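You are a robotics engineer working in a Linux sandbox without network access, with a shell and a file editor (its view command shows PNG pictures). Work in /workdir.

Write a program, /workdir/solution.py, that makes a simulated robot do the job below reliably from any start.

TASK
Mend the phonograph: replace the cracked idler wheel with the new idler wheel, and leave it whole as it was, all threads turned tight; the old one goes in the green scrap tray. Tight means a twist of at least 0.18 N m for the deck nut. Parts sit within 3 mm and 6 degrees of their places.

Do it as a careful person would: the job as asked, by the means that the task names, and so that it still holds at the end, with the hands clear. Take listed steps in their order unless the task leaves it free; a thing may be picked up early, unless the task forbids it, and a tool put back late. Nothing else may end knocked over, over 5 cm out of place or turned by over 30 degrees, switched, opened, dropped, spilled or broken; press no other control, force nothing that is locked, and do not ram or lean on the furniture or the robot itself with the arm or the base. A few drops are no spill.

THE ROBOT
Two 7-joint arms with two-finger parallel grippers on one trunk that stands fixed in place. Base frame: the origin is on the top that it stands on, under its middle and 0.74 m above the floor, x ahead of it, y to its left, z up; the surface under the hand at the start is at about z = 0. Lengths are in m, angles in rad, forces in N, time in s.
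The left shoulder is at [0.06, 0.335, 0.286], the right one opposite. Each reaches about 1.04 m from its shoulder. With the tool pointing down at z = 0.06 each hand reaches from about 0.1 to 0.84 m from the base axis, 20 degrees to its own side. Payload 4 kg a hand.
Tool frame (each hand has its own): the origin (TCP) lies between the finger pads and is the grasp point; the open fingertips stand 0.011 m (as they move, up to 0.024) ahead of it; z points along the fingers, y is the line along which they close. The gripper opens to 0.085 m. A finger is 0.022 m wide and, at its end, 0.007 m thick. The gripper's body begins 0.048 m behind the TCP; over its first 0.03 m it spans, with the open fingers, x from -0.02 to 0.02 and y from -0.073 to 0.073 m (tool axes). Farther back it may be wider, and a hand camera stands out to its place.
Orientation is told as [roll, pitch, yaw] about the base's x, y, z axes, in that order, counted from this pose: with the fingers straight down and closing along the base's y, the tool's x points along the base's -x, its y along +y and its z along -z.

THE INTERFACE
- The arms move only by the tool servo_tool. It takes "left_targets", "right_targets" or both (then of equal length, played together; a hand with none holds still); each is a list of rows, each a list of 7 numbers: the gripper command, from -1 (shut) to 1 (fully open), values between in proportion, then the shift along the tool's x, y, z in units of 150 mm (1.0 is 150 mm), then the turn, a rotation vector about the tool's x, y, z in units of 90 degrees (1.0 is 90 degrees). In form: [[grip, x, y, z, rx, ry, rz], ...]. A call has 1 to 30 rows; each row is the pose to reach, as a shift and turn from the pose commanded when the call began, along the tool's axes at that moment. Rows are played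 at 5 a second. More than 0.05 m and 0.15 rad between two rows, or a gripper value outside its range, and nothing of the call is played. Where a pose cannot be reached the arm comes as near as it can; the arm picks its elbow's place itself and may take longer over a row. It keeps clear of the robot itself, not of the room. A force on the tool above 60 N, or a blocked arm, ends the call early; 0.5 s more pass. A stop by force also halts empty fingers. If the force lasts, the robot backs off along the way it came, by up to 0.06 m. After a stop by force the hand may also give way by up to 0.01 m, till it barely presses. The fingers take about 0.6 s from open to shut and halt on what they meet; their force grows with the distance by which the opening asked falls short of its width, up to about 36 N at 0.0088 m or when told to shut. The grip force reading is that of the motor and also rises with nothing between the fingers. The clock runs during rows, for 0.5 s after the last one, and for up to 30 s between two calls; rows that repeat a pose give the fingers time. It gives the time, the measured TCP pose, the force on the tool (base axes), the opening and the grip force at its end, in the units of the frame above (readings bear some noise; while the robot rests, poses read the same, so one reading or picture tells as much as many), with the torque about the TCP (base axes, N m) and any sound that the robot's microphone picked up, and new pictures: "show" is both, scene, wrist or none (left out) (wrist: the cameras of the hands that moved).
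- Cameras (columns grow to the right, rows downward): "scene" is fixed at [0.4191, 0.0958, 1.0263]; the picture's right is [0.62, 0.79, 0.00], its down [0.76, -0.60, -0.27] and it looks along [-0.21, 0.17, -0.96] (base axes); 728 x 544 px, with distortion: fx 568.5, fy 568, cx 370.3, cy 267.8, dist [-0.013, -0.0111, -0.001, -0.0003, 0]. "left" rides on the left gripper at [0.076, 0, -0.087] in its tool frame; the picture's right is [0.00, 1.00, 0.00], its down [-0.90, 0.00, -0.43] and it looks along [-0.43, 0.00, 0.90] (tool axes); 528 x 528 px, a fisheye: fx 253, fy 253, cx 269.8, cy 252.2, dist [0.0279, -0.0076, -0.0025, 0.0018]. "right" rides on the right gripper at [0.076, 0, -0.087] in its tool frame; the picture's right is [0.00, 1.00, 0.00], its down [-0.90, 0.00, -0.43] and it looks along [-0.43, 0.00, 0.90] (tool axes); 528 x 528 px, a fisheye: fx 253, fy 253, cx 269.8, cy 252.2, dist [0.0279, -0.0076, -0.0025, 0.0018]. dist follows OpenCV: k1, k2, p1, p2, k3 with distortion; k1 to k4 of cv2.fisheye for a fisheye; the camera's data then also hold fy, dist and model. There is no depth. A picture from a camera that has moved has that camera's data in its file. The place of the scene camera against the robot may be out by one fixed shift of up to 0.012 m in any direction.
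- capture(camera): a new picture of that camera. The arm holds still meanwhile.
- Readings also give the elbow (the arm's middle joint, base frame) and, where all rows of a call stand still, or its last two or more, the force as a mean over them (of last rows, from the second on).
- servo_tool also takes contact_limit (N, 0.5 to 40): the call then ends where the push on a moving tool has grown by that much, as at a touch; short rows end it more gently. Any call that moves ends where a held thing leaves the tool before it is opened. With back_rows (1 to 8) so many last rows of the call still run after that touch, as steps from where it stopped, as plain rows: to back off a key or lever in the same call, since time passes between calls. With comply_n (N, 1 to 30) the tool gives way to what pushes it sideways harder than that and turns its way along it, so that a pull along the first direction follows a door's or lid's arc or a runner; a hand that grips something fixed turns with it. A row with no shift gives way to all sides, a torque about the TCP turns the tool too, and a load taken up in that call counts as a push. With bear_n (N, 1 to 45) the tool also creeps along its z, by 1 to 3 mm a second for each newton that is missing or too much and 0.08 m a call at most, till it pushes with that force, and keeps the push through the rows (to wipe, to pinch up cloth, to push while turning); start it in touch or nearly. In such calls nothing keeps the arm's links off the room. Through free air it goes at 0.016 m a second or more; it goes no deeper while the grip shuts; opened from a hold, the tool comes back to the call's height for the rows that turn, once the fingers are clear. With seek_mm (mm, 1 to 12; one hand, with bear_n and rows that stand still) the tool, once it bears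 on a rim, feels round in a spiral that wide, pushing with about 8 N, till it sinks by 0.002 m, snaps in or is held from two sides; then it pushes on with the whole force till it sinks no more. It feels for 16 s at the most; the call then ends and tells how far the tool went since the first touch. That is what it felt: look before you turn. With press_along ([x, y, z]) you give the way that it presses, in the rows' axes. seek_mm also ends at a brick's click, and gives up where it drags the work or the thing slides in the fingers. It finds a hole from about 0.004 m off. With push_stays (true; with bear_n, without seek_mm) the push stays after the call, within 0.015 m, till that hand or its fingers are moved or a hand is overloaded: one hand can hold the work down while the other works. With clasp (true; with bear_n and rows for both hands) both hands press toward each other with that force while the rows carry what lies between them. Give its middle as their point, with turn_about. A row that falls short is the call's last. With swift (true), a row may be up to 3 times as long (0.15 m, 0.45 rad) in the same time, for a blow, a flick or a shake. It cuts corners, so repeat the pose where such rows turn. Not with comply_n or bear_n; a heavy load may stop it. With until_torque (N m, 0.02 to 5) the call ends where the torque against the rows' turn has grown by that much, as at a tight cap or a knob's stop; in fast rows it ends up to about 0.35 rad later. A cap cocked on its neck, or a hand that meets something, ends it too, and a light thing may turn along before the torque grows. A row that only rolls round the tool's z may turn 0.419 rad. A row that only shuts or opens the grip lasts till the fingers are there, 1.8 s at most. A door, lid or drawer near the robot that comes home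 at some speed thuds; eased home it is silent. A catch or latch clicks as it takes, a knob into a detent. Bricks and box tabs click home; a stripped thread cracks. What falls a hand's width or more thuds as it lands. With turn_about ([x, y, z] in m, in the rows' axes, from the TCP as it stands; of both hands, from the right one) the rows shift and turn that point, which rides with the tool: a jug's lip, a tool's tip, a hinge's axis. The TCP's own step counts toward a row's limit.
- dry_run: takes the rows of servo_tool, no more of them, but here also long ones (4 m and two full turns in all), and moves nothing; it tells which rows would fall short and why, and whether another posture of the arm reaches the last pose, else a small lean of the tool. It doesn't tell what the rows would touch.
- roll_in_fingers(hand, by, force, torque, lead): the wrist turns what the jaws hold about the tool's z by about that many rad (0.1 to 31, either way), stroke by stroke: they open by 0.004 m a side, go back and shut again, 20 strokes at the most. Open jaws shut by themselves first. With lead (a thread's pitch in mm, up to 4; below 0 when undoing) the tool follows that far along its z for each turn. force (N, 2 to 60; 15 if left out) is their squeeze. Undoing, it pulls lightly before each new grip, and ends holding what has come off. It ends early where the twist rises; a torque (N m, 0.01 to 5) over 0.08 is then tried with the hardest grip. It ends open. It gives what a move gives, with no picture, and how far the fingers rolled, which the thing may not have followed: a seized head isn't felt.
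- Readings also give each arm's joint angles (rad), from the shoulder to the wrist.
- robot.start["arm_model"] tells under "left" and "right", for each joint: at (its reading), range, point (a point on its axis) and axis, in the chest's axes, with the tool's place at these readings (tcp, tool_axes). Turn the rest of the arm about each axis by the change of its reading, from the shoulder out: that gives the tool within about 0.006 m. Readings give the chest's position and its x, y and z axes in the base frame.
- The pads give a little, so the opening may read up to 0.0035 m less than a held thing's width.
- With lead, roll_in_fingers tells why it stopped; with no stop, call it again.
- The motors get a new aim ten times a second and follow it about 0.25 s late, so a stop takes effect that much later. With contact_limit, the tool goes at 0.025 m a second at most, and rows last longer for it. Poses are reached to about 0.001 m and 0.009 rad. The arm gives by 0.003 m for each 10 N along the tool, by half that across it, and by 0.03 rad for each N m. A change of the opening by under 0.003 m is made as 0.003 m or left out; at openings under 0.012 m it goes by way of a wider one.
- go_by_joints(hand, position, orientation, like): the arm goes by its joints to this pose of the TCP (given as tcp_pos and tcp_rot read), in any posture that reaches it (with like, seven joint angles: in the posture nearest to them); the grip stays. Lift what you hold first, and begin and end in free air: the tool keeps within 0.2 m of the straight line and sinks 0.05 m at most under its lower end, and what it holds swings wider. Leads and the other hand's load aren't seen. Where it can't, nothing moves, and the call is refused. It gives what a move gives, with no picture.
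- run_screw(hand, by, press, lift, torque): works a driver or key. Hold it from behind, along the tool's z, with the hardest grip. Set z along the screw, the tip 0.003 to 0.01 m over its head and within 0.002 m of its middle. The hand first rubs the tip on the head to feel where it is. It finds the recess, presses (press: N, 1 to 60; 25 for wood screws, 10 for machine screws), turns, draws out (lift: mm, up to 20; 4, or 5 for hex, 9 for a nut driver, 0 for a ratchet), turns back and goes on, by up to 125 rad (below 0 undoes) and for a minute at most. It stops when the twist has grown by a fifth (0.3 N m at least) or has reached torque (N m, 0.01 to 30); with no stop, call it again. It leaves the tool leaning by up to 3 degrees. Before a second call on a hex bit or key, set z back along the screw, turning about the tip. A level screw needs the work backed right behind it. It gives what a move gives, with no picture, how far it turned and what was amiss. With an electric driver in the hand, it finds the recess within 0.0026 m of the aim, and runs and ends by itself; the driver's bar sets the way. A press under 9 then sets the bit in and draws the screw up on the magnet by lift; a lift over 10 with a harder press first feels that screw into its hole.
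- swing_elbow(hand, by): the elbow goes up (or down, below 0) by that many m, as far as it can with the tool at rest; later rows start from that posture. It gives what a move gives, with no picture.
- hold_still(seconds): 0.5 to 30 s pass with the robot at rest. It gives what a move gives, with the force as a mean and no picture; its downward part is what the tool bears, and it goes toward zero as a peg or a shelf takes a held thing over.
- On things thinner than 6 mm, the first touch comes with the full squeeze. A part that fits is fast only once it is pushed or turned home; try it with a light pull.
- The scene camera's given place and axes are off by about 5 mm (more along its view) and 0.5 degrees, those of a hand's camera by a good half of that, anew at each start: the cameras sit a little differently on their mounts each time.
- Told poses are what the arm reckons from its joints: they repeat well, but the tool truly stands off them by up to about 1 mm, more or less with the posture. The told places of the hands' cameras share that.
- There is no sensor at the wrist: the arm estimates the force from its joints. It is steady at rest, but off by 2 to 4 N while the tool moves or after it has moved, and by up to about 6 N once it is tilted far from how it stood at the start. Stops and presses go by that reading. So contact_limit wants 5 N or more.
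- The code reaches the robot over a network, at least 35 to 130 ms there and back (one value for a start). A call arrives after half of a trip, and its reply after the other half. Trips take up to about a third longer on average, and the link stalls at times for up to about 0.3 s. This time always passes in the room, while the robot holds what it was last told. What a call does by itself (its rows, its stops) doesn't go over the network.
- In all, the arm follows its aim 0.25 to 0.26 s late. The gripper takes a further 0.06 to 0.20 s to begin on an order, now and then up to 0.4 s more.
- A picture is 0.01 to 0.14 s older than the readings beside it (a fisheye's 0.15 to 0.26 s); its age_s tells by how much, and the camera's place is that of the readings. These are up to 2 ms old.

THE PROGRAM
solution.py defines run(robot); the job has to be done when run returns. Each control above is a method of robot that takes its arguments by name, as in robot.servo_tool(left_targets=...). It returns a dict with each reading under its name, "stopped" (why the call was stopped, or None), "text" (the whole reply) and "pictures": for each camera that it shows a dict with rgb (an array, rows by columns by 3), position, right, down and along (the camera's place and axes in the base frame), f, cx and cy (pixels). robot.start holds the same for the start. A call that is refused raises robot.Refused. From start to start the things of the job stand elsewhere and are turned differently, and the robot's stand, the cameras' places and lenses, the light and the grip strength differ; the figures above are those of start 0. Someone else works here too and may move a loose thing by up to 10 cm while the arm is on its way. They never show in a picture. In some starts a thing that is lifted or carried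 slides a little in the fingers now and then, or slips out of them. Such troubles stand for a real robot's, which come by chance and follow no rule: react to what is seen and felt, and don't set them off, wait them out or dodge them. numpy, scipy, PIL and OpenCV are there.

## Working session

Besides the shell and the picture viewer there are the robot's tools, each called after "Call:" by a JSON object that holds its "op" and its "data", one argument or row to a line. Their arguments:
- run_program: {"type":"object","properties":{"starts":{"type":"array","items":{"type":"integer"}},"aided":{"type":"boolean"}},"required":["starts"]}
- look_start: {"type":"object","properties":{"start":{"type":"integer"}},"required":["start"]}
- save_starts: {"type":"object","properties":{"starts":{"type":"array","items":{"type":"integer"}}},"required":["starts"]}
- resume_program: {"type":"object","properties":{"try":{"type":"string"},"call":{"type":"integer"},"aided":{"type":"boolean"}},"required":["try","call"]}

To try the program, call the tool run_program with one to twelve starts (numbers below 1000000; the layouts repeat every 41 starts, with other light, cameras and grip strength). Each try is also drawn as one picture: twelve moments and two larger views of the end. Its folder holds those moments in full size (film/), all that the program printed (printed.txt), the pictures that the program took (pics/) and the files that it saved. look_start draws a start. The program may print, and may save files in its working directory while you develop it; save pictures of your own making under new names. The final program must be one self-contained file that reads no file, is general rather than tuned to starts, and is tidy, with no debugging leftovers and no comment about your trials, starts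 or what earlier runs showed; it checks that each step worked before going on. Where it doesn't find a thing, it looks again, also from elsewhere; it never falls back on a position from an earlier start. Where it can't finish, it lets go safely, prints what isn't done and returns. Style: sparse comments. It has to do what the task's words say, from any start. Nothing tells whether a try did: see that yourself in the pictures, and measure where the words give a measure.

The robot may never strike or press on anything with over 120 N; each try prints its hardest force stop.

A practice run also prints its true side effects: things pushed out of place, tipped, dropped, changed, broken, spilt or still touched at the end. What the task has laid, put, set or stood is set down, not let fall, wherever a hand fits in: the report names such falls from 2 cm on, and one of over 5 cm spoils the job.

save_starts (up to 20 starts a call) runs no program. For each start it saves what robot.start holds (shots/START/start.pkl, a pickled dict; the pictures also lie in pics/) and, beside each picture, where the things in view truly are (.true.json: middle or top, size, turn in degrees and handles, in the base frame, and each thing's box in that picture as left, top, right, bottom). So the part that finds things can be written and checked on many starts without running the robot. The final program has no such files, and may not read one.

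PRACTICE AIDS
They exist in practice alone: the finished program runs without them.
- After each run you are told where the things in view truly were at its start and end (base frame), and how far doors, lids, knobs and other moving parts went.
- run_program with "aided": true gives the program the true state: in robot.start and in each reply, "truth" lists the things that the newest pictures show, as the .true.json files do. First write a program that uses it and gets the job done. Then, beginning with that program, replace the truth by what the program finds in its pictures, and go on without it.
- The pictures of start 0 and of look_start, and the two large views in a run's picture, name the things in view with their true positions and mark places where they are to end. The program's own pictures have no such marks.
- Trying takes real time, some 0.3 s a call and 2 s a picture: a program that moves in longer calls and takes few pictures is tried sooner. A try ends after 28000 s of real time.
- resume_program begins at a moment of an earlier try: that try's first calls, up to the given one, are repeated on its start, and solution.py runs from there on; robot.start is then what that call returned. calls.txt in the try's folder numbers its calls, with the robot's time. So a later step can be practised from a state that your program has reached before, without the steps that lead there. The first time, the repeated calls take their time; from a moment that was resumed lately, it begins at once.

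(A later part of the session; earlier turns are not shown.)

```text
survey t 3.3 pos [0.3595, -0.2394, 0.4696] rot [-0.005, -0.003, 0.0] F [-0.5, -1.2, 0.7] T [0.09, -0.16, 0.03] w 0.0852 gf 0.1 q [1.662, 0.311, 1.909, 1.351, -0.304, 1.88, -2.974] stop None
idle t 9.1 pos [0.4493, 0.33, 0.7607] rot [-0.855, 0.283, 1.808] F [-1.5, 0.6, -2.7] T [0.03, -0.6, -0.21] w 0.0852 gf 0.0 q [0.026, -0.096, 0.024, 0.742, 0.003, 1.607, 1.204] stop None
idle t 15.0 pos [0.4488, -0.3299, 0.7603] rot [-0.86, 0.288, 1.812] F [-2.4, 0.5, -0.7] T [-0.09, -0.46, -0.14] w 0.0852 gf 0.1 q [0.028, -0.105, 0.024, 0.757, 0.005, 1.593, -1.197] stop None
over t 18.8 pos [0.268, -0.1142, 0.2995] rot [-0.002, -0.004, 0.408] F [0.8, -0.3, 0.1] T [0.13, 0.11, -0.18] w 0.0852 gf 0.0 q [1.134, 0.443, 0.003, 1.307, 0.002, 1.388, 1.602] stop None
[1.13 0.44 0.   1.31 0.   1.39 1.6 ]
cal t 20.5 pos [0.2677, -0.1141, 0.1498] rot [-0.002, -0.002, 0.408] F [-1.9, -0.6, 1.7] T [0.07, -0.34, -0.03] w 0.0852 gf 0.1 q [1.134, 0.581, 0.003, 1.593, 0.0, 0.967, 1.6] stop None
cal t 24.0 pos [0.2675, -0.1141, 0.15] rot [0.005, -0.002, 2.005] F [1.1, 0.9, 0.6] T [-0.07, 0.08, -0.24] w 0.0852 gf 0.1 q [1.396, 0.602, 0.424, 1.602, -0.286, 1.0, 0.255] stop None
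cal t 27.5 pos [0.2675, -0.1138, 0.15] rot [0.0, 0.0, -2.672] F [0.7, -0.5, -0.2] T [0.07, 0.03, -0.2] w 0.0852 gf 0.1 q [1.628, 0.686, 0.822, 1.613, -0.552, 1.089, -1.126] stop None
cal t 28.9 pos [0.2678, -0.1136, 0.2005] rot [0.0, 0.0, -2.674] F [-1.0, -0.4, 0.7] T [-0.03, -0.14, -0.29] w 0.0852 gf 0.0 q [1.655, 0.628, 0.873, 1.539, -0.501, 1.211, -1.164] stop None

start 9: the program ran to its end; ended at 26 s after 18 calls; force stops 0; side effects: none; picture: runs/015_start9/film.png
truly, at the start (base frame, m): phonograph case middle [0.303, 0.02, 0.053], turned 179.0 degrees; new idler wheel middle [0.35, 0.331, 0.009], turned -33.0 degrees; deck plate middle [0.327, 0.015, 0.064], turned 179.0 degrees; turntable platter middle [0.327, 0.015, 0.079], turned 179.0 degrees; singles adaptor ring middle [0.327, 0.015, 0.086], turned 179.0 degrees; deck nut middle [0.413, -0.064, 0.067], turned 179.0 degrees; deck nut middle [0.242, 0.094, 0.067], turned 179.0 degrees; spindle cap middle [0.327, 0.015, 0.104], turned 179.0 degrees; green scrap tray top [0.089, 0.152, 0.004], turned -10.0 degrees; leaflet middle [0.432, -0.237, 0.133], turned 170.0 degrees
truly, at the end (base frame, m): phonograph case middle [0.303, 0.02, 0.053], turned 179.0 degrees; new idler wheel middle [0.35, 0.331, 0.009], turned -33.0 degrees; deck plate middle [0.327, 0.015, 0.064], turned 179.0 degrees; turntable platter middle [0.327, 0.015, 0.079], turned 179.0 degrees; singles adaptor ring middle [0.327, 0.015, 0.086], turned 179.0 degrees; deck nut middle [0.413, -0.064, 0.067], turned 179.0 degrees; deck nut middle [0.242, 0.094, 0.067], turned 179.0 degrees; spindle cap middle [0.327, 0.015, 0.104], turned 179.0 degrees; green scrap tray top [0.089, 0.152, 0.004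], turned -10.0 degrees; leaflet middle [0.432, -0.237, 0.133], turned 170.0 degrees; scrap tray middle [0.089, 0.152, 0.011], turned 170.0 degrees
survey t 1.8 pos [0.3598, 0.2398, 0.4701] rot [-0.002, -0.003, 0.0] F [0.4, -0.5, -0.7] T [0.06, -0.02, 0.01] w 0.0852 gf 0.0 q [-0.325, 0.038, -0.641, 1.306, 0.023, 1.801, 2.831] stop None
survey t 1.8 pos [0.3591, -0.2401, 0.47] rot [0.0, 0.0, 0.0] F [-0.2, 1.3, 0.4] T [-0.18, -0.05, 0.0] w 0.0852 gf 0.0 q [-0.276, 0.037, -0.588, 1.307, 0.021, 1.805, 2.834] stop None
idle t 7.3 pos [0.449, 0.3305, 0.761] rot [-0.855, 0.286, 1.812] F [0.6, -0.9, 0.8] T [-0.16, 0.33, 0.01] w 0.0852 gf 0.1 q [-0.024, -0.096, -0.009, 0.74, -0.012, 1.607, 1.208] stop None
idle t 12.8 pos [0.4495, -0.3302, 0.7605] rot [0.853, 0.283, -1.812] F [0.3, -1.2, -2.6] T [-0.17, -0.26, 0.01] w 0.0852 gf 0.2 q [-0.073, -0.093, -0.047, 0.737, -0.021, 1.611, 1.213] stop None
over t 15.8 pos [0.3269, 0.0154, 0.2997] rot [0.0, -0.004, -0.63] F [0.3, -1.0, 0.5] T [0.22, -0.05, 0.21] w 0.0852 gf 0.0 q [0.881, 0.319, -0.042, 1.496, 0.016, 1.326, 1.587] stop None
[ 0.91  0.32 -0.    1.5  -0.    1.33  1.6 ]
cal t 17.5 pos [0.3271, 0.0146, 0.1496] rot [0.0, -0.002, -0.632] F [0.0, -0.2, 1.3] T [0.08, -0.15, 0.17] w 0.0852 gf 0.2 q [0.885, 0.48, -0.037, 1.782, 0.024, 0.881, 1.578] stop None
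cal t 20.9 pos [0.327, 0.0152, 0.1504] rot [-0.003, 0.0, -2.229] F [0.5, 0.4, -0.7] T [-0.09, -0.08, 0.1] w 0.0852 gf 0.0 q [1.161, 0.489, 0.36, 1.792, -0.216, 0.899, 0.209] stop None
cal t 24.3 pos [0.3269, 0.0152, 0.1497] rot [0.004, -0.002, 2.456] F [1.3, 0.4, -0.8] T [0.04, 0.04, 0.06] w 0.0852 gf 0.0 q [1.443, 0.572, 0.799, 1.799, -0.487, 0.983, -1.129] stop None
cal t 25.5 pos [0.3271, 0.0148, 0.2001] rot [0.002, -0.002, 2.456] F [-0.8, 0.8, -1.3] T [-0.04, -0.34, 0.01] w 0.0852 gf 0.1 q [1.475, 0.497, 0.838, 1.724, -0.41, 1.107, -1.196] stop None

start 10: the program ran to its end; ended at 27 s after 18 calls; force stops 0; side effects: none; picture: runs/015_start10/film.png
truly, at the start (base frame, m): phonograph case middle [0.276, 0.026, 0.053], turned -27.0 degrees; new idler wheel middle [0.129, -0.25, 0.009], turned -35.0 degrees; deck plate middle [0.256, 0.042, 0.064], turned -27.0 degrees; turntable platter middle [0.256, 0.042, 0.079], turned -27.0 degrees; singles adaptor ring middle [0.256, 0.042, 0.086], turned -27.0 degrees; deck nut middle [0.213, 0.15, 0.067], turned -27.0 degrees; deck nut middle [0.298, -0.066, 0.067], turned -27.0 degrees; spindle cap middle [0.256, 0.042, 0.104], turned -27.0 degrees; green scrap tray top [0.539, 0.051, 0.004], turned -171.0 degrees; leaflet middle [0.352, 0.373, 0.133], turned 4.0 degrees; scrap tray middle [0.539, 0.051, 0.011], turned 9.0 degrees
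truly, at the end (base frame, m): phonograph case middle [0.276, 0.026, 0.053], turned -27.0 degrees; new idler wheel middle [0.129, -0.25, 0.009], turned -35.0 degrees; deck plate middle [0.256, 0.042, 0.064], turned -27.0 degrees; turntable platter middle [0.256, 0.042, 0.079], turned -27.0 degrees; singles adaptor ring middle [0.256, 0.042, 0.086], turned -27.0 degrees; deck nut middle [0.213, 0.15, 0.067], turned -27.0 degrees; deck nut middle [0.298, -0.066, 0.067], turned -27.0 degrees; spindle cap middle [0.256, 0.042, 0.104], turned -27.0 degrees; green scrap tray top [0.539, 0.051, 0.004], turned -171.0 degrees; scrap tray middle [0.539, 0.051, 0.011], turned 9.0 degrees; leaflet middle [0.352, 0.373, 0.133], turned 4.0 degrees
survey t 2.1 pos [0.3599, 0.2407, 0.4699] rot [0.0, 0.0, -0.002] F [-1.0, -1.6, -1.1] T [0.21, -0.15, -0.07] w 0.0852 gf 0.1 q [0.283, 0.017, -0.002, 1.319, 0.0, 1.805, 2.857] stop None
survey t 2.1 pos [0.3592, -0.2407, 0.4694] rot [0.002, -0.002, -0.002] F [1.0, 1.0, -0.5] T [-0.43, 0.14, -0.13] w 0.0852 gf 0.0 q [-0.29, 0.037, -0.6, 1.309, 0.021, 1.801, 2.834] stop None
idle t 7.9 pos [0.4492, 0.3297, 0.7604] rot [-0.859, 0.288, 1.812] F [-1.6, 0.7, -0.4] T [-0.08, -0.48, 0.0] w 0.0852 gf 0.0 q [0.002, -0.101, 0.005, 0.754, -0.002, 1.597, 1.201] stop None
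idle t 13.4 pos [0.4491, -0.3299, 0.7599] rot [0.857, 0.287, -1.814] F [0.0, -2.1, 1.1] T [0.13, 0.24, 0.31] w 0.0852 gf 0.1 q [-0.019, -0.099, -0.009, 0.75, -0.007, 1.6, 1.203] stop None
over t 17.1 pos [0.2555, 0.0416, 0.2992] rot [-0.002, -0.004, -0.459] F [-0.4, -0.3, 0.7] T [-0.01, -0.19, -0.14] w 0.0852 gf 0.1 q [1.086, 0.281, 0.002, 1.552, 0.002, 1.311, 1.597] stop None
[ 1.09  0.28 -0.    1.55 -0.    1.31  1.6 ]
cal t 18.8 pos [0.2555, 0.0418, 0.1495] rot [-0.002, -0.002, -0.461] F [-0.5, -0.3, 1.8] T [-0.18, -0.08, -0.07] w 0.0852 gf 0.0 q [1.086, 0.449, 0.002, 1.836, 0.002, 0.857, 1.595] stop None
cal t 22.3 pos [0.2561, 0.0417, 0.15] rot [0.002, -0.002, -2.053] F [-1.0, -0.1, 0.2] T [-0.07, -0.34, 0.05] w 0.0852 gf 0.1 q [1.374, 0.464, 0.408, 1.845, -0.23, 0.88, 0.232] stop None
cal t 25.8 pos [0.2558, 0.0415, 0.15] rot [-0.002, -0.002, 2.627] F [-0.1, -0.3, 0.4] T [-0.04, -0.26, -0.12] w 0.0852 gf 0.1 q [1.655, 0.545, 0.834, 1.861, -0.492, 0.955, -1.112] stop None
cal t 27.1 pos [0.2561, 0.0419, 0.2005] rot [-0.004, -0.002, 2.628] F [-0.1, 0.8, -0.7] T [-0.31, -0.04, -0.2] w 0.0852 gf 0.0 q [1.693, 0.468, 0.878, 1.782, -0.407, 1.082, -1.185] stop None

start 16: the program ran to its end; ended at 26 s after 18 calls; force stops 0; side effects: none; picture: runs/015_start16/film.png
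truly, at the start (base frame, m): phonograph case middle [0.348, -0.273, 0.053], turned -65.0 degrees; new idler wheel middle [0.323, -0.008, 0.009], turned 166.0 degrees; deck plate middle [0.342, -0.248, 0.064], turned -65.0 degrees; turntable platter middle [0.342, -0.248, 0.079], turned -65.0 degrees; singles adaptor ring middle [0.342, -0.248, 0.086], turned -65.0 degrees; deck nut middle [0.375, -0.137, 0.067], turned -65.0 degrees; deck nut middle [0.308, -0.36, 0.067], turned -65.0 degrees; spindle cap middle [0.342, -0.248, 0.104], turned -65.0 degrees; green scrap tray top [0.283, -0.54, 0.004], turned 62.0 degrees; scrap tray middle [0.283, -0.54, 0.011], turned -118.0 degrees; leaflet middle [0.675, -0.404, 0.133], turned -93.0 degrees; parts bin middle [0.58, 0.24, 0.063], turned -90.0 degrees
truly, at the end (base frame, m): phonograph case middle [0.348, -0.273, 0.053], turned -65.0 degrees; new idler wheel middle [0.323, -0.008, 0.009], turned 166.0 degrees; deck plate middle [0.342, -0.248, 0.064], turned -65.0 degrees; turntable platter middle [0.342, -0.248, 0.079], turned -65.0 degrees; singles adaptor ring middle [0.342, -0.248, 0.086], turned -65.0 degrees; deck nut middle [0.375, -0.137, 0.067], turned -65.0 degrees; deck nut middle [0.308, -0.36, 0.067], turned -65.0 degrees; spindle cap middle [0.342, -0.248, 0.104], turned -65.0 degrees; green scrap tray top [0.283, -0.54, 0.004], turned 62.0 degrees; scrap tray middle [0.283, -0.54, 0.011], turned -118.0 degrees; leaflet middle [0.675, -0.404, 0.133], turned -93.0 degrees
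   >> left hand out of reach, approached as far as the arm can: row 2 (row 2: joint 6 at its end (1 is at the shoulder); short by 0.031 m and 0.0 rad)
survey t 3.1 pos [0.5362, -0.0874, 0.3482] rot [0.0, 0.0, 0.0] F [-0.9, -1.5, 0.3] T [0.28, -0.02, -0.11] w 0.0851 gf 0.1 q [0.703, 1.007, -0.325, 0.093, 0.309, 2.046, 2.403] stop None
survey t 3.1 pos [0.3884, -0.4721, 0.3842] rot [0.0, -0.002, 0.002] F [-0.7, -0.5, -0.2] T [0.05, 0.02, 0.02] w 0.0851 gf 0.0 q [0.735, 0.291, 1.534, 1.532, -0.291, 1.595, -2.351] stop None
idle t 7.6 pos [0.4488, 0.3299, 0.7606] rot [-0.857, 0.283, 1.813] F [-1.5, -1.5, -1.9] T [0.17, -0.16, 0.38] w 0.0851 gf 0.0 q [0.037, -0.099, 0.024, 0.747, 0.014, 1.602, 1.196] stop None
idle t 12.3 pos [0.4491, -0.33, 0.7599] rot [-0.855, 0.286, 1.814] F [1.4, -0.3, -1.7] T [-0.13, 0.11, -0.18] w 0.0851 gf 0.0 q [0.058, -0.099, 0.049, 0.749, 0.007, 1.604, -1.199] stop None
over t 16.1 pos [0.3417, -0.2477, 0.1995] rot [0.004, -0.002, 0.428] F [1.2, 0.8, 1.0] T [-0.06, 0.4, -0.05] w 0.0851 gf 0.1 q [1.096, 0.909, -0.056, 0.775, 0.045, 1.461, 1.578] stop None
[1.12 0.91 0.   0.78 0.   1.45 1.6 ]
cal t 17.4 pos [0.3424, -0.2477, 0.15] rot [0.002, 0.0, 0.428] F [0.0, -0.1, 0.4] T [-0.14, 0.02, -0.1] w 0.0851 gf 0.1 q [1.103, 0.937, -0.028, 0.878, 0.024, 1.33, 1.587] stop None
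cal t 21.1 pos [0.3421, -0.2484, 0.151] rot [0.002, 0.002, 2.023] F [0.1, 0.9, -0.2] T [-0.09, 0.15, 0.1] w 0.0851 gf 0.0 q [1.229, 0.937, 0.3, 0.892, -0.248, 1.34, 0.129] stop None
cal t 24.5 pos [0.3421, -0.2483, 0.1498] rot [0.004, -0.004, -2.662] F [-0.9, -1.0, 0.8] T [0.07, -0.05, -0.08] w 0.0851 gf 0.0 q [1.34, 0.972, 0.614, 0.906, -0.51, 1.384, -1.34] stop None
cal t 25.8 pos [0.3425, -0.2477, 0.2003] rot [0.004, -0.004, -2.662] F [-1.2, 0.0, 0.7] T [0.03, 0.1, 0.06] w 0.0851 gf 0.1 q [1.321, 0.935, 0.616, 0.806, -0.489, 1.504, -1.37] stop None

start 21: the program ran to its end; ended at 30 s after 18 calls; force stops 0; side effects: none; picture: runs/015_start21/film.png
truly, at the start (base frame, m): phonograph case middle [0.283, -0.278, 0.053], turned 88.0 degrees; new idler wheel middle [0.003, -0.439, 0.009], turned 169.0 degrees; deck plate middle [0.277, -0.302, 0.064], turned 88.0 degrees; turntable platter middle [0.277, -0.302, 0.079], turned 88.0 degrees; singles adaptor ring middle [0.277, -0.302, 0.086], turned 88.0 degrees; deck nut middle [0.197, -0.386, 0.067], turned 88.0 degrees; deck nut middle [0.357, -0.218, 0.067], turned 88.0 degrees; spindle cap middle [0.277, -0.302, 0.104], turned 88.0 degrees; green scrap tray top [0.055, -0.175, 0.004], turned -122.0 degrees
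truly, at the end (base frame, m): phonograph case middle [0.283, -0.278, 0.053], turned 88.0 degrees; new idler wheel middle [0.003, -0.439, 0.009], turned 169.0 degrees; deck plate middle [0.277, -0.302, 0.064], turned 88.0 degrees; turntable platter middle [0.277, -0.302, 0.079], turned 88.0 degrees; singles adaptor ring middle [0.277, -0.302, 0.086], turned 88.0 degrees; deck nut middle [0.197, -0.386, 0.067], turned 88.0 degrees; deck nut middle [0.357, -0.218, 0.067], turned 88.0 degrees; spindle cap middle [0.277, -0.302, 0.104], turned 88.0 degrees; green scrap tray top [0.055, -0.175, 0.004], turned -122.0 degrees; scrap tray middle [0.055, -0.175, 0.011], turned 58.0 degrees
survey t 5.1 pos [0.3597, 0.2403, 0.4697] rot [-0.002, 0.0, 0.0] F [1.5, 1.5, -0.4] T [-0.04, 0.22, 0.08] w 0.0853 gf 0.1 q [0.37, 0.014, 0.086, 1.325, -0.002, 1.803, 2.857] stop None
survey t 5.1 pos [0.36, -0.2399, 0.4699] rot [-0.004, 0.0, -0.002] F [1.9, -0.3, -2.4] T [0.25, 0.19, -0.17] w 0.0853 gf 0.0 q [1.536, 0.431, 1.993, 1.346, -0.417, 1.948, -2.812] stop None
idle t 10.8 pos [0.4487, 0.3296, 0.76] rot [-0.853, 0.284, 1.814] F [3.3, -0.2, -0.2] T [0.09, 0.3, 0.11] w 0.0853 gf 0.1 q [0.063, -0.099, 0.047, 0.745, 0.017, 1.606, 1.192] stop None
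idle t 16.6 pos [0.4482, -0.3297, 0.7612] rot [-0.861, 0.288, 1.81] F [-0.5, 0.6, -1.0] T [0.11, -0.3, -0.13] w 0.0853 gf 0.0 q [0.016, -0.105, 0.014, 0.754, 0.002, 1.597, -1.199] stop None
over t 20.8 pos [0.2764, -0.3021, 0.1998] rot [0.002, -0.003, 0.304] F [-0.2, 0.5, -0.1] T [-0.01, 0.03, 0.08] w 0.0853 gf 0.1 q [1.234, 1.002, -0.026, 0.581, 0.026, 1.56, 1.59] stop None
[1.24 1.   0.   0.58 0.   1.56 1.6 ]
cal t 22.0 pos [0.2767, -0.3022, 0.15] rot [0.002, -0.003, 0.304] F [-0.7, 0.3, 2.2] T [0.1, -0.05, 0.18] w 0.0853 gf 0.1 q [1.23, 1.018, -0.033, 0.707, 0.033, 1.419, 1.585] stop None
cal t 25.4 pos [0.2772, -0.302, 0.1502] rot [0.0, 0.0, 1.901] F [1.2, -1.4, 1.7] T [0.32, 0.36, 0.0] w 0.0853 gf 0.1 q [1.316, 1.018, 0.257, 0.714, -0.22, 1.429, 0.094] stop None
cal t 28.9 pos [0.2769, -0.3024, 0.1499] rot [0.002, -0.002, -2.782] F [1.3, -0.3, 1.6] T [0.13, 0.26, 0.13] w 0.0853 gf 0.1 q [1.401, 1.037, 0.538, 0.728, -0.463, 1.457, -1.41] stop None
cal t 30.1 pos [0.2775, -0.3018, 0.1999] rot [0.002, -0.002, -2.784] F [1.1, 1.7, 0.3] T [-0.26, 0.31, 0.01] w 0.0853 gf 0.0 q [1.377, 1.012, 0.536, 0.607, -0.449, 1.588, -1.44] stop None

start 26: the program ran to its end; ended at 27 s after 18 calls; force stops 0; side effects: none; picture: runs/015_start26/film.png
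truly, at the start (base frame, m): phonograph case middle [0.213, -0.039, 0.053], turned -4.0 degrees; new idler wheel middle [0.014, -0.154, 0.009], turned 127.0 degrees; deck plate middle [0.189, -0.032, 0.064], turned -4.0 degrees; turntable platter middle [0.189, -0.032, 0.079], turned -4.0 degrees; singles adaptor ring middle [0.189, -0.032, 0.086], turned -4.0 degrees; deck nut middle [0.108, 0.052, 0.067], turned -4.0 degrees; deck nut middle [0.27, -0.115, 0.067], turned -4.0 degrees; spindle cap middle [0.189, -0.032, 0.104], turned -4.0 degrees; green scrap tray top [0.489, -0.022, 0.004], turned -174.0 degrees; leaflet middle [0.345, 0.205, 0.133], turned 3.0 degrees; scrap tray middle [0.489, -0.022, 0.011], turned 6.0 degrees; parts bin middle [0.75, 0.23, 0.063], turned 0.0 degrees
truly, at the end (base frame, m): phonograph case middle [0.213, -0.039, 0.053], turned -4.0 degrees; new idler wheel middle [0.014, -0.154, 0.009], turned 127.0 degrees; deck plate middle [0.189, -0.032, 0.064], turned -4.0 degrees; turntable platter middle [0.189, -0.032, 0.079], turned -4.0 degrees; singles adaptor ring middle [0.189, -0.032, 0.086], turned -4.0 degrees; deck nut middle [0.108, 0.052, 0.067], turned -4.0 degrees; deck nut middle [0.27, -0.115, 0.067], turned -4.0 degrees; spindle cap middle [0.189, -0.032, 0.104], turned -4.0 degrees; green scrap tray top [0.489, -0.022, 0.004], turned -174.0 degrees; leaflet middle [0.345, 0.205, 0.133], turned 3.0 degrees; scrap tray middle [0.489, -0.022, 0.011], turned 6.0 degrees
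survey t 1.7 pos [0.3595, 0.2399, 0.4703] rot [0.0, -0.002, -0.002] F [1.4, 1.1, 1.5] T [-0.16, 0.07, -0.07] w 0.0851 gf 0.1 q [-0.171, 0.031, -0.476, 1.309, 0.014, 1.803, 2.841] stop None
survey t 1.7 pos [0.3598, -0.2399, 0.4703] rot [0.002, -0.004, -0.002] F [0.9, 0.6, -1.0] T [-0.13, 0.24, 0.2] w 0.0851 gf 0.1 q [-0.48, 0.051, -0.815, 1.3, 0.037, 1.803, 2.815] stop None
idle t 7.3 pos [0.449, 0.3304, 0.7605] rot [-0.857, 0.284, 1.806] F [1.6, 0.5, -1.5] T [0.04, 0.13, -0.33] w 0.0851 gf 0.1 q [-0.023, -0.098, -0.005, 0.745, -0.016, 1.604, 1.213] stop None
idle t 12.8 pos [0.4492, -0.3299, 0.7605] rot [0.859, 0.283, -1.81] F [1.7, 0.4, -0.9] T [-0.06, -0.09, -0.13] w 0.0851 gf 0.1 q [-0.024, -0.099, -0.014, 0.749, -0.005, 1.6, 1.206] stop None
over t 16.8 pos [0.1884, -0.0321, 0.2998] rot [-0.002, -0.002, 0.316] F [1.3, 1.2, 0.6] T [0.03, 0.18, -0.08] w 0.0851 gf 0.1 q [1.236, 0.195, 0.009, 1.662, 0.0, 1.283, 1.6] stop None
[1.23 0.2  0.   1.66 0.   1.28 1.6 ]
cal t 18.4 pos [0.1888, -0.0322, 0.15] rot [-0.002, -0.002, 0.316] F [0.0, 0.7, 1.3] T [0.03, 0.0, -0.11] w 0.0851 gf 0.1 q [1.234, 0.38, 0.009, 1.951, -0.003, 0.808, 1.602] stop None
cal t 21.8 pos [0.1889, -0.0317, 0.1501] rot [0.004, 0.002, 1.915] F [0.6, 0.2, 1.1] T [-0.05, 0.09, -0.05] w 0.0851 gf 0.1 q [1.515, 0.389, 0.386, 1.963, -0.201, 0.822, 0.209] stop None
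cal t 25.3 pos [0.1889, -0.0318, 0.1502] rot [0.0, 0.0, -2.772] F [0.5, 0.3, 1.7] T [0.05, 0.28, -0.14] w 0.0851 gf 0.1 q [1.826, 0.466, 0.826, 1.972, -0.438, 0.89, -1.138] stop None
cal t 26.5 pos [0.189, -0.0324, 0.1999] rot [0.002, 0.0, -2.774] F [0.9, 0.7, 2.4] T [-0.11, 0.13, -0.02] w 0.0851 gf 0.1 q [1.894, 0.387, 0.901, 1.894, -0.353, 1.026, -1.211] stop None

start 29: the program ran to its end; ended at 30 s after 18 calls; force stops 0; side effects: none; picture: runs/015_start29/film.png
truly, at the start (base frame, m): phonograph case middle [0.293, 0.302, 0.053], turned -96.0 degrees; new idler wheel middle [0.194, 0.559, 0.009], turned -80.0 degrees; deck plate middle [0.301, 0.326, 0.064], turned -96.0 degrees; turntable platter middle [0.301, 0.326, 0.079], turned -96.0 degrees; singles adaptor ring middle [0.301, 0.326, 0.086], turned -96.0 degrees; deck nut middle [0.387, 0.404, 0.067], turned -96.0 degrees; deck nut middle [0.215, 0.248, 0.067], turned -96.0 degrees; spindle cap middle [0.301, 0.326, 0.104], turned -96.0 degrees; green scrap tray top [0.181, 0.04, 0.004], turned 124.0 degrees; leaflet middle [0.563, 0.138, 0.133], turned -99.0 degrees; parts bin middle [0.58, 0.74, 0.063], turned -90.0 degrees; scrap tray middle [0.181, 0.04, 0.011], turned -56.0 degrees
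truly, at the end (base frame, m): phonograph case middle [0.293, 0.302, 0.053], turned -96.0 degrees; new idler wheel middle [0.194, 0.559, 0.009], turned -80.0 degrees; deck plate middle [0.301, 0.326, 0.064], turned -96.0 degrees; turntable platter middle [0.301, 0.326, 0.079], turned -96.0 degrees; singles adaptor ring middle [0.301, 0.326, 0.086], turned -96.0 degrees; deck nut middle [0.387, 0.404, 0.067], turned -96.0 degrees; deck nut middle [0.215, 0.248, 0.067], turned -96.0 degrees; spindle cap middle [0.301, 0.326, 0.104], turned -96.0 degrees; green scrap tray top [0.181, 0.04, 0.004], turned 124.0 degrees; leaflet middle [0.563, 0.138, 0.133], turned -99.0 degrees; scrap tray middle [0.181, 0.04, 0.011], turned -56.0 degrees
survey t 4.9 pos [0.3596, 0.2406, 0.4703] rot [0.0, 0.0, 0.0] F [-0.6, 1.1, 0.3] T [-0.3, 0.05, -0.11] w 0.0851 gf 0.1 q [1.536, 0.429, 1.997, 1.347, -0.421, 1.95, -2.806] stop None
survey t 4.9 pos [0.3602, -0.2398, 0.4696] rot [-0.002, 0.002, -0.002] F [0.6, 2.3, -0.6] T [-0.38, 0.02, 0.03] w 0.0851 gf 0.0 q [0.482, 0.014, 0.199, 1.325, -0.002, 1.805, 2.857] stop None
idle t 10.8 pos [0.4493, 0.331, 0.7609] rot [0.853, 0.283, -1.807] F [2.5, 2.1, 1.2] T [-0.32, 0.16, -0.48] w 0.0851 gf 0.0 q [0.012, -0.094, 0.016, 0.74, 0.0, 1.609, -1.201] stop None
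idle t 16.4 pos [0.4498, -0.3301, 0.7605] rot [0.855, 0.288, -1.811] F [1.8, 1.9, -2.1] T [-0.16, -0.12, -0.17] w 0.0851 gf 0.0 q [0.021, -0.098, 0.021, 0.745, 0.0, 1.604, 1.199] stop None
over t 20.5 pos [0.3006, 0.3261, 0.2008] rot [0.002, -0.001, -0.325] F [0.6, -0.2, 0.4] T [0.01, 0.06, 0.0] w 0.0851 gf 0.1 q [1.215, 1.204, -0.056, 0.133, 0.054, 1.803, 1.595] stop None
[ 1.22  1.21 -0.    0.12 -0.    1.81  1.6 ]
cal t 21.9 pos [0.3011, 0.326, 0.1492] rot [0.0, -0.001, -0.325] F [-0.3, 0.3, 2.0] T [0.0, -0.1, 0.11] w 0.0851 gf 0.0 q [1.206, 1.155, -0.063, 0.41, 0.059, 1.578, 1.587] stop None
cal t 25.5 pos [0.3012, 0.3255, 0.1496] rot [-0.002, -0.002, -1.922] F [0.1, 1.9, -1.4] T [-0.26, 0.02, 0.02] w 0.0851 gf 0.2 q [1.243, 1.152, 0.152, 0.41, -0.141, 1.587, 0.038] stop None
cal t 28.9 pos [0.3014, 0.3262, 0.1502] rot [-0.001, 0.002, 2.759] F [-0.2, 0.0, 1.0] T [0.05, -0.11, 0.11] w 0.0851 gf 0.0 q [1.276, 1.15, 0.316, 0.421, -0.286, 1.588, -1.531] stop None
cal t 30.2 pos [0.3014, 0.3258, 0.1996] rot [-0.001, 0.002, 2.759] F [1.2, 1.0, -0.1] T [-0.13, 0.17, 0.04] w 0.0851 gf 0.0 q [1.237, 1.196, 0.311, 0.15, -0.295, 1.803, -1.573] stop None

start 34: the program ran to its end; ended at 32 s after 18 calls; force stops 0; side effects: none; picture: runs/015_start34/film.png
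truly, at the start (base frame, m): phonograph case middle [0.269, 0.296, 0.053], turned -107.0 degrees; new idler wheel middle [0.019, 0.499, 0.009], turned 179.0 degrees; deck plate middle [0.281, 0.319, 0.064], turned -107.0 degrees; turntable platter middle [0.281, 0.319, 0.079], turned -107.0 degrees; singles adaptor ring middle [0.281, 0.319, 0.086], turned -107.0 degrees; deck nut middle [0.38, 0.38, 0.067], turned -107.0 degrees; deck nut middle [0.182, 0.258, 0.067], turned -107.0 degrees; spindle cap middle [0.281, 0.319, 0.104], turned -107.0 degrees; green scrap tray top [0.049, 0.206, 0.004], turned 89.0 degrees; leaflet middle [0.544, 0.27, 0.133], turned -94.0 degrees; parts bin middle [0.48, -0.2, 0.063], turned -90.0 degrees
truly, at the end (base frame, m): phonograph case middle [0.269, 0.296, 0.053], turned -107.0 degrees; new idler wheel middle [0.019, 0.499, 0.009], turned 179.0 degrees; deck plate middle [0.281, 0.319, 0.064], turned -107.0 degrees; turntable platter middle [0.281, 0.319, 0.079], turned -107.0 degrees; singles adaptor ring middle [0.281, 0.319, 0.086], turned -107.0 degrees; deck nut middle [0.38, 0.38, 0.067], turned -107.0 degrees; deck nut middle [0.182, 0.258, 0.067], turned -107.0 degrees; spindle cap middle [0.281, 0.319, 0.104], turned -107.0 degrees; green scrap tray top [0.049, 0.206, 0.004], turned 89.0 degrees; leaflet middle [0.544, 0.27, 0.133], turned -94.0 degrees; scrap tray middle [0.049, 0.206, 0.011], turned -91.0 degrees
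survey t 4.9 pos [0.3599, 0.24, 0.4702] rot [0.0, 0.0, 0.002] F [-0.4, 0.9, 0.2] T [-0.15, -0.06, -0.03] w 0.0852 gf 0.1 q [1.518, 0.447, 2.011, 1.347, -0.436, 1.96, -2.786] stop None
survey t 4.9 pos [0.3605, -0.2399, 0.4701] rot [0.0, -0.002, 0.002] F [0.3, 0.4, -0.4] T [-0.03, 0.29, -0.09] w 0.0852 gf 0.1 q [0.367, 0.016, 0.08, 1.319, -0.002, 1.805, 2.857] stop None
idle t 11.0 pos [0.4489, 0.33, 0.7604] rot [0.859, 0.284, -1.814] F [1.3, 0.0, -1.3] T [-0.03, -0.15, -0.3] w 0.0852 gf 0.1 q [0.063, -0.103, 0.054, 0.754, 0.007, 1.597, -1.201] stop None
idle t 17.4 pos [0.4483, -0.3298, 0.761] rot [0.855, 0.283, -1.808] F [1.0, 1.1, -0.8] T [-0.23, 0.02, -0.37] w 0.0852 gf 0.2 q [0.058, -0.098, 0.045, 0.74, 0.012, 1.609, 1.201] stop None
over t 22.0 pos [0.2807, 0.3191, 0.1995] rot [0.0, 0.004, -0.3] F [0.7, 0.8, 0.0] T [0.02, 0.15, 0.12] w 0.0852 gf 0.0 q [1.227, 1.091, -0.07, 0.393, 0.059, 1.66, 1.588] stop None
[ 1.24  1.09 -0.    0.4  -0.    1.66  1.6 ]
cal t 23.3 pos [0.2806, 0.3191, 0.1503] rot [0.0, 0.004, -0.3] F [0.7, 0.4, -1.2] T [-0.13, 0.29, 0.09] w 0.0852 gf 0.1 q [1.236, 1.086, -0.019, 0.557, 0.014, 1.499, 1.597] stop None
cal t 26.9 pos [0.2804, 0.3191, 0.15] rot [-0.002, 0.002, -1.897] F [0.7, 0.7, -1.1] T [-0.13, 0.19, 0.07] w 0.0852 gf 0.2 q [1.29, 1.08, 0.197, 0.569, -0.175, 1.499, 0.061] stop None
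cal t 30.8 pos [0.2814, 0.3188, 0.1505] rot [0.0, -0.002, 2.784] F [1.5, 0.7, -1.6] T [-0.1, 0.42, -0.12] w 0.0852 gf 0.0 q [1.347, 1.093, 0.443, 0.574, -0.393, 1.522, -1.47] stop None
cal t 32.1 pos [0.281, 0.319, 0.2003] rot [0.0, 0.0, 2.786] F [2.6, -0.3, -0.8] T [0.0, 0.73, -0.16] w 0.0852 gf 0.1 q [1.319, 1.087, 0.438, 0.41, -0.389, 1.677, -1.506] stop None

start 38: the program ran to its end; ended at 27 s after 18 calls; force stops 0; side effects: none; picture: runs/015_start38/film.png
truly, at the start (base frame, m): phonograph case middle [0.213, -0.11, 0.053], turned 10.0 degrees; new idler wheel middle [-0.006, -0.164, 0.009], turned 141.0 degrees; deck plate middle [0.188, -0.11, 0.064], turned 10.0 degrees; turntable platter middle [0.188, -0.11, 0.079], turned 10.0 degrees; singles adaptor ring middle [0.188, -0.11, 0.086], turned 10.0 degrees; deck nut middle [0.088, -0.05, 0.067], turned 10.0 degrees; deck nut middle [0.288, -0.17, 0.067], turned 10.0 degrees; spindle cap middle [0.188, -0.11, 0.104], turned 10.0 degrees; green scrap tray top [0.478, -0.175, 0.004], turned -148.0 degrees; scrap tray middle [0.478, -0.175, 0.011], turned 32.0 degrees
truly, at the end (base frame, m): phonograph case middle [0.213, -0.11, 0.053], turned 10.0 degrees; new idler wheel middle [-0.006, -0.164, 0.009], turned 141.0 degrees; deck plate middle [0.188, -0.11, 0.064], turned 10.0 degrees; turntable platter middle [0.188, -0.11, 0.079], turned 10.0 degrees; singles adaptor ring middle [0.188, -0.11, 0.086], turned 10.0 degrees; deck nut middle [0.088, -0.05, 0.067], turned 10.0 degrees; deck nut middle [0.288, -0.17, 0.067], turned 10.0 degrees; spindle cap middle [0.188, -0.11, 0.104], turned 10.0 degrees; green scrap tray top [0.478, -0.175, 0.004], turned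 -148.0 degrees; scrap tray middle [0.478, -0.175, 0.011], turned 32.0 degrees
   >> left hand out of reach, approached as far as the arm can: row 2 (row 2: joint 6 at its end (1 is at the shoulder); short by 0.008 m and 0.0 rad)
survey t 3.4 pos [0.539, -0.0656, 0.369] rot [-0.002, -0.004, 0.0] F [0.0, -0.1, -0.7] T [0.03, 0.05, -0.08] w 0.0853 gf 0.1 q [0.686, 0.962, -0.035, 0.106, 0.033, 2.07, 2.452] stop None
survey t 3.4 pos [0.3949, -0.441, 0.4284] rot [0.0, -0.002, -0.004] F [0.0, 1.4, 1.4] T [-0.11, -0.08, -0.07] w 0.0853 gf 0.1 q [0.831, 0.316, 1.625, 1.4, -0.321, 1.749, -2.405] stop None
idle t 7.9 pos [0.4482, 0.3303, 0.7611] rot [-0.86, 0.288, 1.81] F [-2.0, 0.1, -0.6] T [0.24, 0.01, 0.14] w 0.0853 gf 0.1 q [0.009, -0.103, 0.014, 0.752, -0.003, 1.597, 1.203] stop None
idle t 12.8 pos [0.4495, -0.3299, 0.7607] rot [-0.853, 0.284, 1.808] F [0.5, -0.8, 1.2] T [-0.01, 0.15, -0.23] w 0.0853 gf 0.1 q [0.021, -0.094, 0.017, 0.74, 0.005, 1.609, -1.203] stop None
over t 17.0 pos [0.1874, -0.1104, 0.2996] rot [0.002, -0.002, 0.257] F [-0.7, 0.8, 0.7] T [-0.01, -0.06, 0.19] w 0.0853 gf 0.1 q [1.29, 0.37, 0.005, 1.422, 0.0, 1.351, 1.599] stop None
[1.29 0.37 0.   1.42 0.   1.35 1.6 ]
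cal t 18.7 pos [0.1879, -0.1096, 0.1497] rot [0.002, 0.0, 0.258] F [-0.7, 0.5, 0.5] T [0.02, 0.01, 0.0] w 0.0853 gf 0.1 q [1.288, 0.52, 0.005, 1.707, -0.002, 0.916, 1.6] stop None
cal t 22.2 pos [0.1878, -0.1098, 0.15] rot [-0.002, -0.002, 1.855] F [-0.2, 1.4, -1.6] T [-0.1, 0.09, 0.04] w 0.0853 gf 0.0 q [1.571, 0.539, 0.424, 1.717, -0.262, 0.944, 0.241] stop None
cal t 25.6 pos [0.188, -0.1101, 0.1498] rot [0.002, -0.003, -2.829] F [-1.8, 1.0, -0.9] T [-0.06, -0.13, 0.08] w 0.0853 gf 0.2 q [1.822, 0.627, 0.84, 1.73, -0.539, 1.03, -1.101] stop None
cal t 26.9 pos [0.1882, -0.1096, 0.2001] rot [0.003, -0.003, -2.831] F [-2.1, 0.0, -0.3] T [0.2, -0.26, -0.05] w 0.0853 gf 0.0 q [1.847, 0.555, 0.876, 1.656, -0.464, 1.148, -1.161] stop None
```

```bash
cd /workdir; ls runs; cat runs/*_start21/printed.txt | cut -c1-200
```

```text
004_start3
005_start3
006_start3
007_start3
008_start3
009_start3
010_start3
011_start3
012_start3
013_start3
014_start3
015_start0
015_start1
015_start10
015_start16
015_start21
015_start26
015_start29
015_start34
015_start38
015_start4
015_start6
015_start9
survey t 5.1 pos [0.3597, 0.2403, 0.4697] rot [-0.002, 0.0, 0.0] F [1.5, 1.5, -0.4] T [-0.04, 0.22, 0.08] w 0.0853 gf 0.1 q [0.37, 0.014, 0.086, 1.325, -0.002, 1.803, 2.857] stop None
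survey t 5.1 pos [0.36, -0.2399, 0.4699] rot [-0.004, 0.0, -0.002] F [1.9, -0.3, -2.4] T [0.25, 0.19, -0.17] w 0.0853 gf 0.0 q [1.536, 0.431, 1.993, 1.346, -0.417, 1.948, -2.812] stop None
idle t 10.8 pos [0.4487, 0.3296, 0.76] rot [-0.853, 0.284, 1.814] F [3.3, -0.2, -0.2] T [0.09, 0.3, 0.11] w 0.0853 gf 0.1 q [0.063, -0.099, 0.047, 0.745, 0.017, 1.606, 1.192] stop None
idle t 16.6 pos [0.4482, -0.3297, 0.7612] rot [-0.861, 0.288, 1.81] F [-0.5, 0.6, -1.0] T [0.11, -0.3, -0.13] w 0.0853 gf 0.0 q [0.016, -0.105, 0.014, 0.754, 0.002, 1.597, -1.199] stop None
over t 20.8 pos [0.2764, -0.3021, 0.1998] rot [0.002, -0.003, 0.304] F [-0.2, 0.5, -0.1] T [-0.01, 0.03, 0.08] w 0.0853 gf 0.1 q [1.234, 1.002, -0.026, 0.581, 0.026, 1.56, 1.59] stop None
[1.24 1.   0.   0.58 0.   1.56 1.6 ]
cal t 22.0 pos [0.2767, -0.3022, 0.15] rot [0.002, -0.003, 0.304] F [-0.7, 0.3, 2.2] T [0.1, -0.05, 0.18] w 0.0853 gf 0.1 q [1.23, 1.018, -0.033, 0.707, 0.033, 1.419, 1.585] stop None
cal t 25.4 pos [0.2772, -0.302, 0.1502] rot [0.0, 0.0, 1.901] F [1.2, -1.4, 1.7] T [0.32, 0.36, 0.0] w 0.0853 gf 0.1 q [1.316, 1.018, 0.257, 0.714, -0.22, 1.429, 0.094] stop None
cal t 28.9 pos [0.2769, -0.3024, 0.1499] rot [0.002, -0.002, -2.782] F [1.3, -0.3, 1.6] T [0.13, 0.26, 0.13] w 0.0853 gf 0.1 q [1.401, 1.037, 0.538, 0.728, -0.463, 1.457, -1.41] stop None
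cal t 30.1 pos [0.2775, -0.3018, 0.1999] rot [0.002, -0.002, -2.784] F [1.1, 1.7, 0.3] T [-0.26, 0.31, 0.01] w 0.0853 gf 0.0 q [1.377, 1.012, 0.536, 0.607, -0.449, 1.588, -1.44] stop None
```

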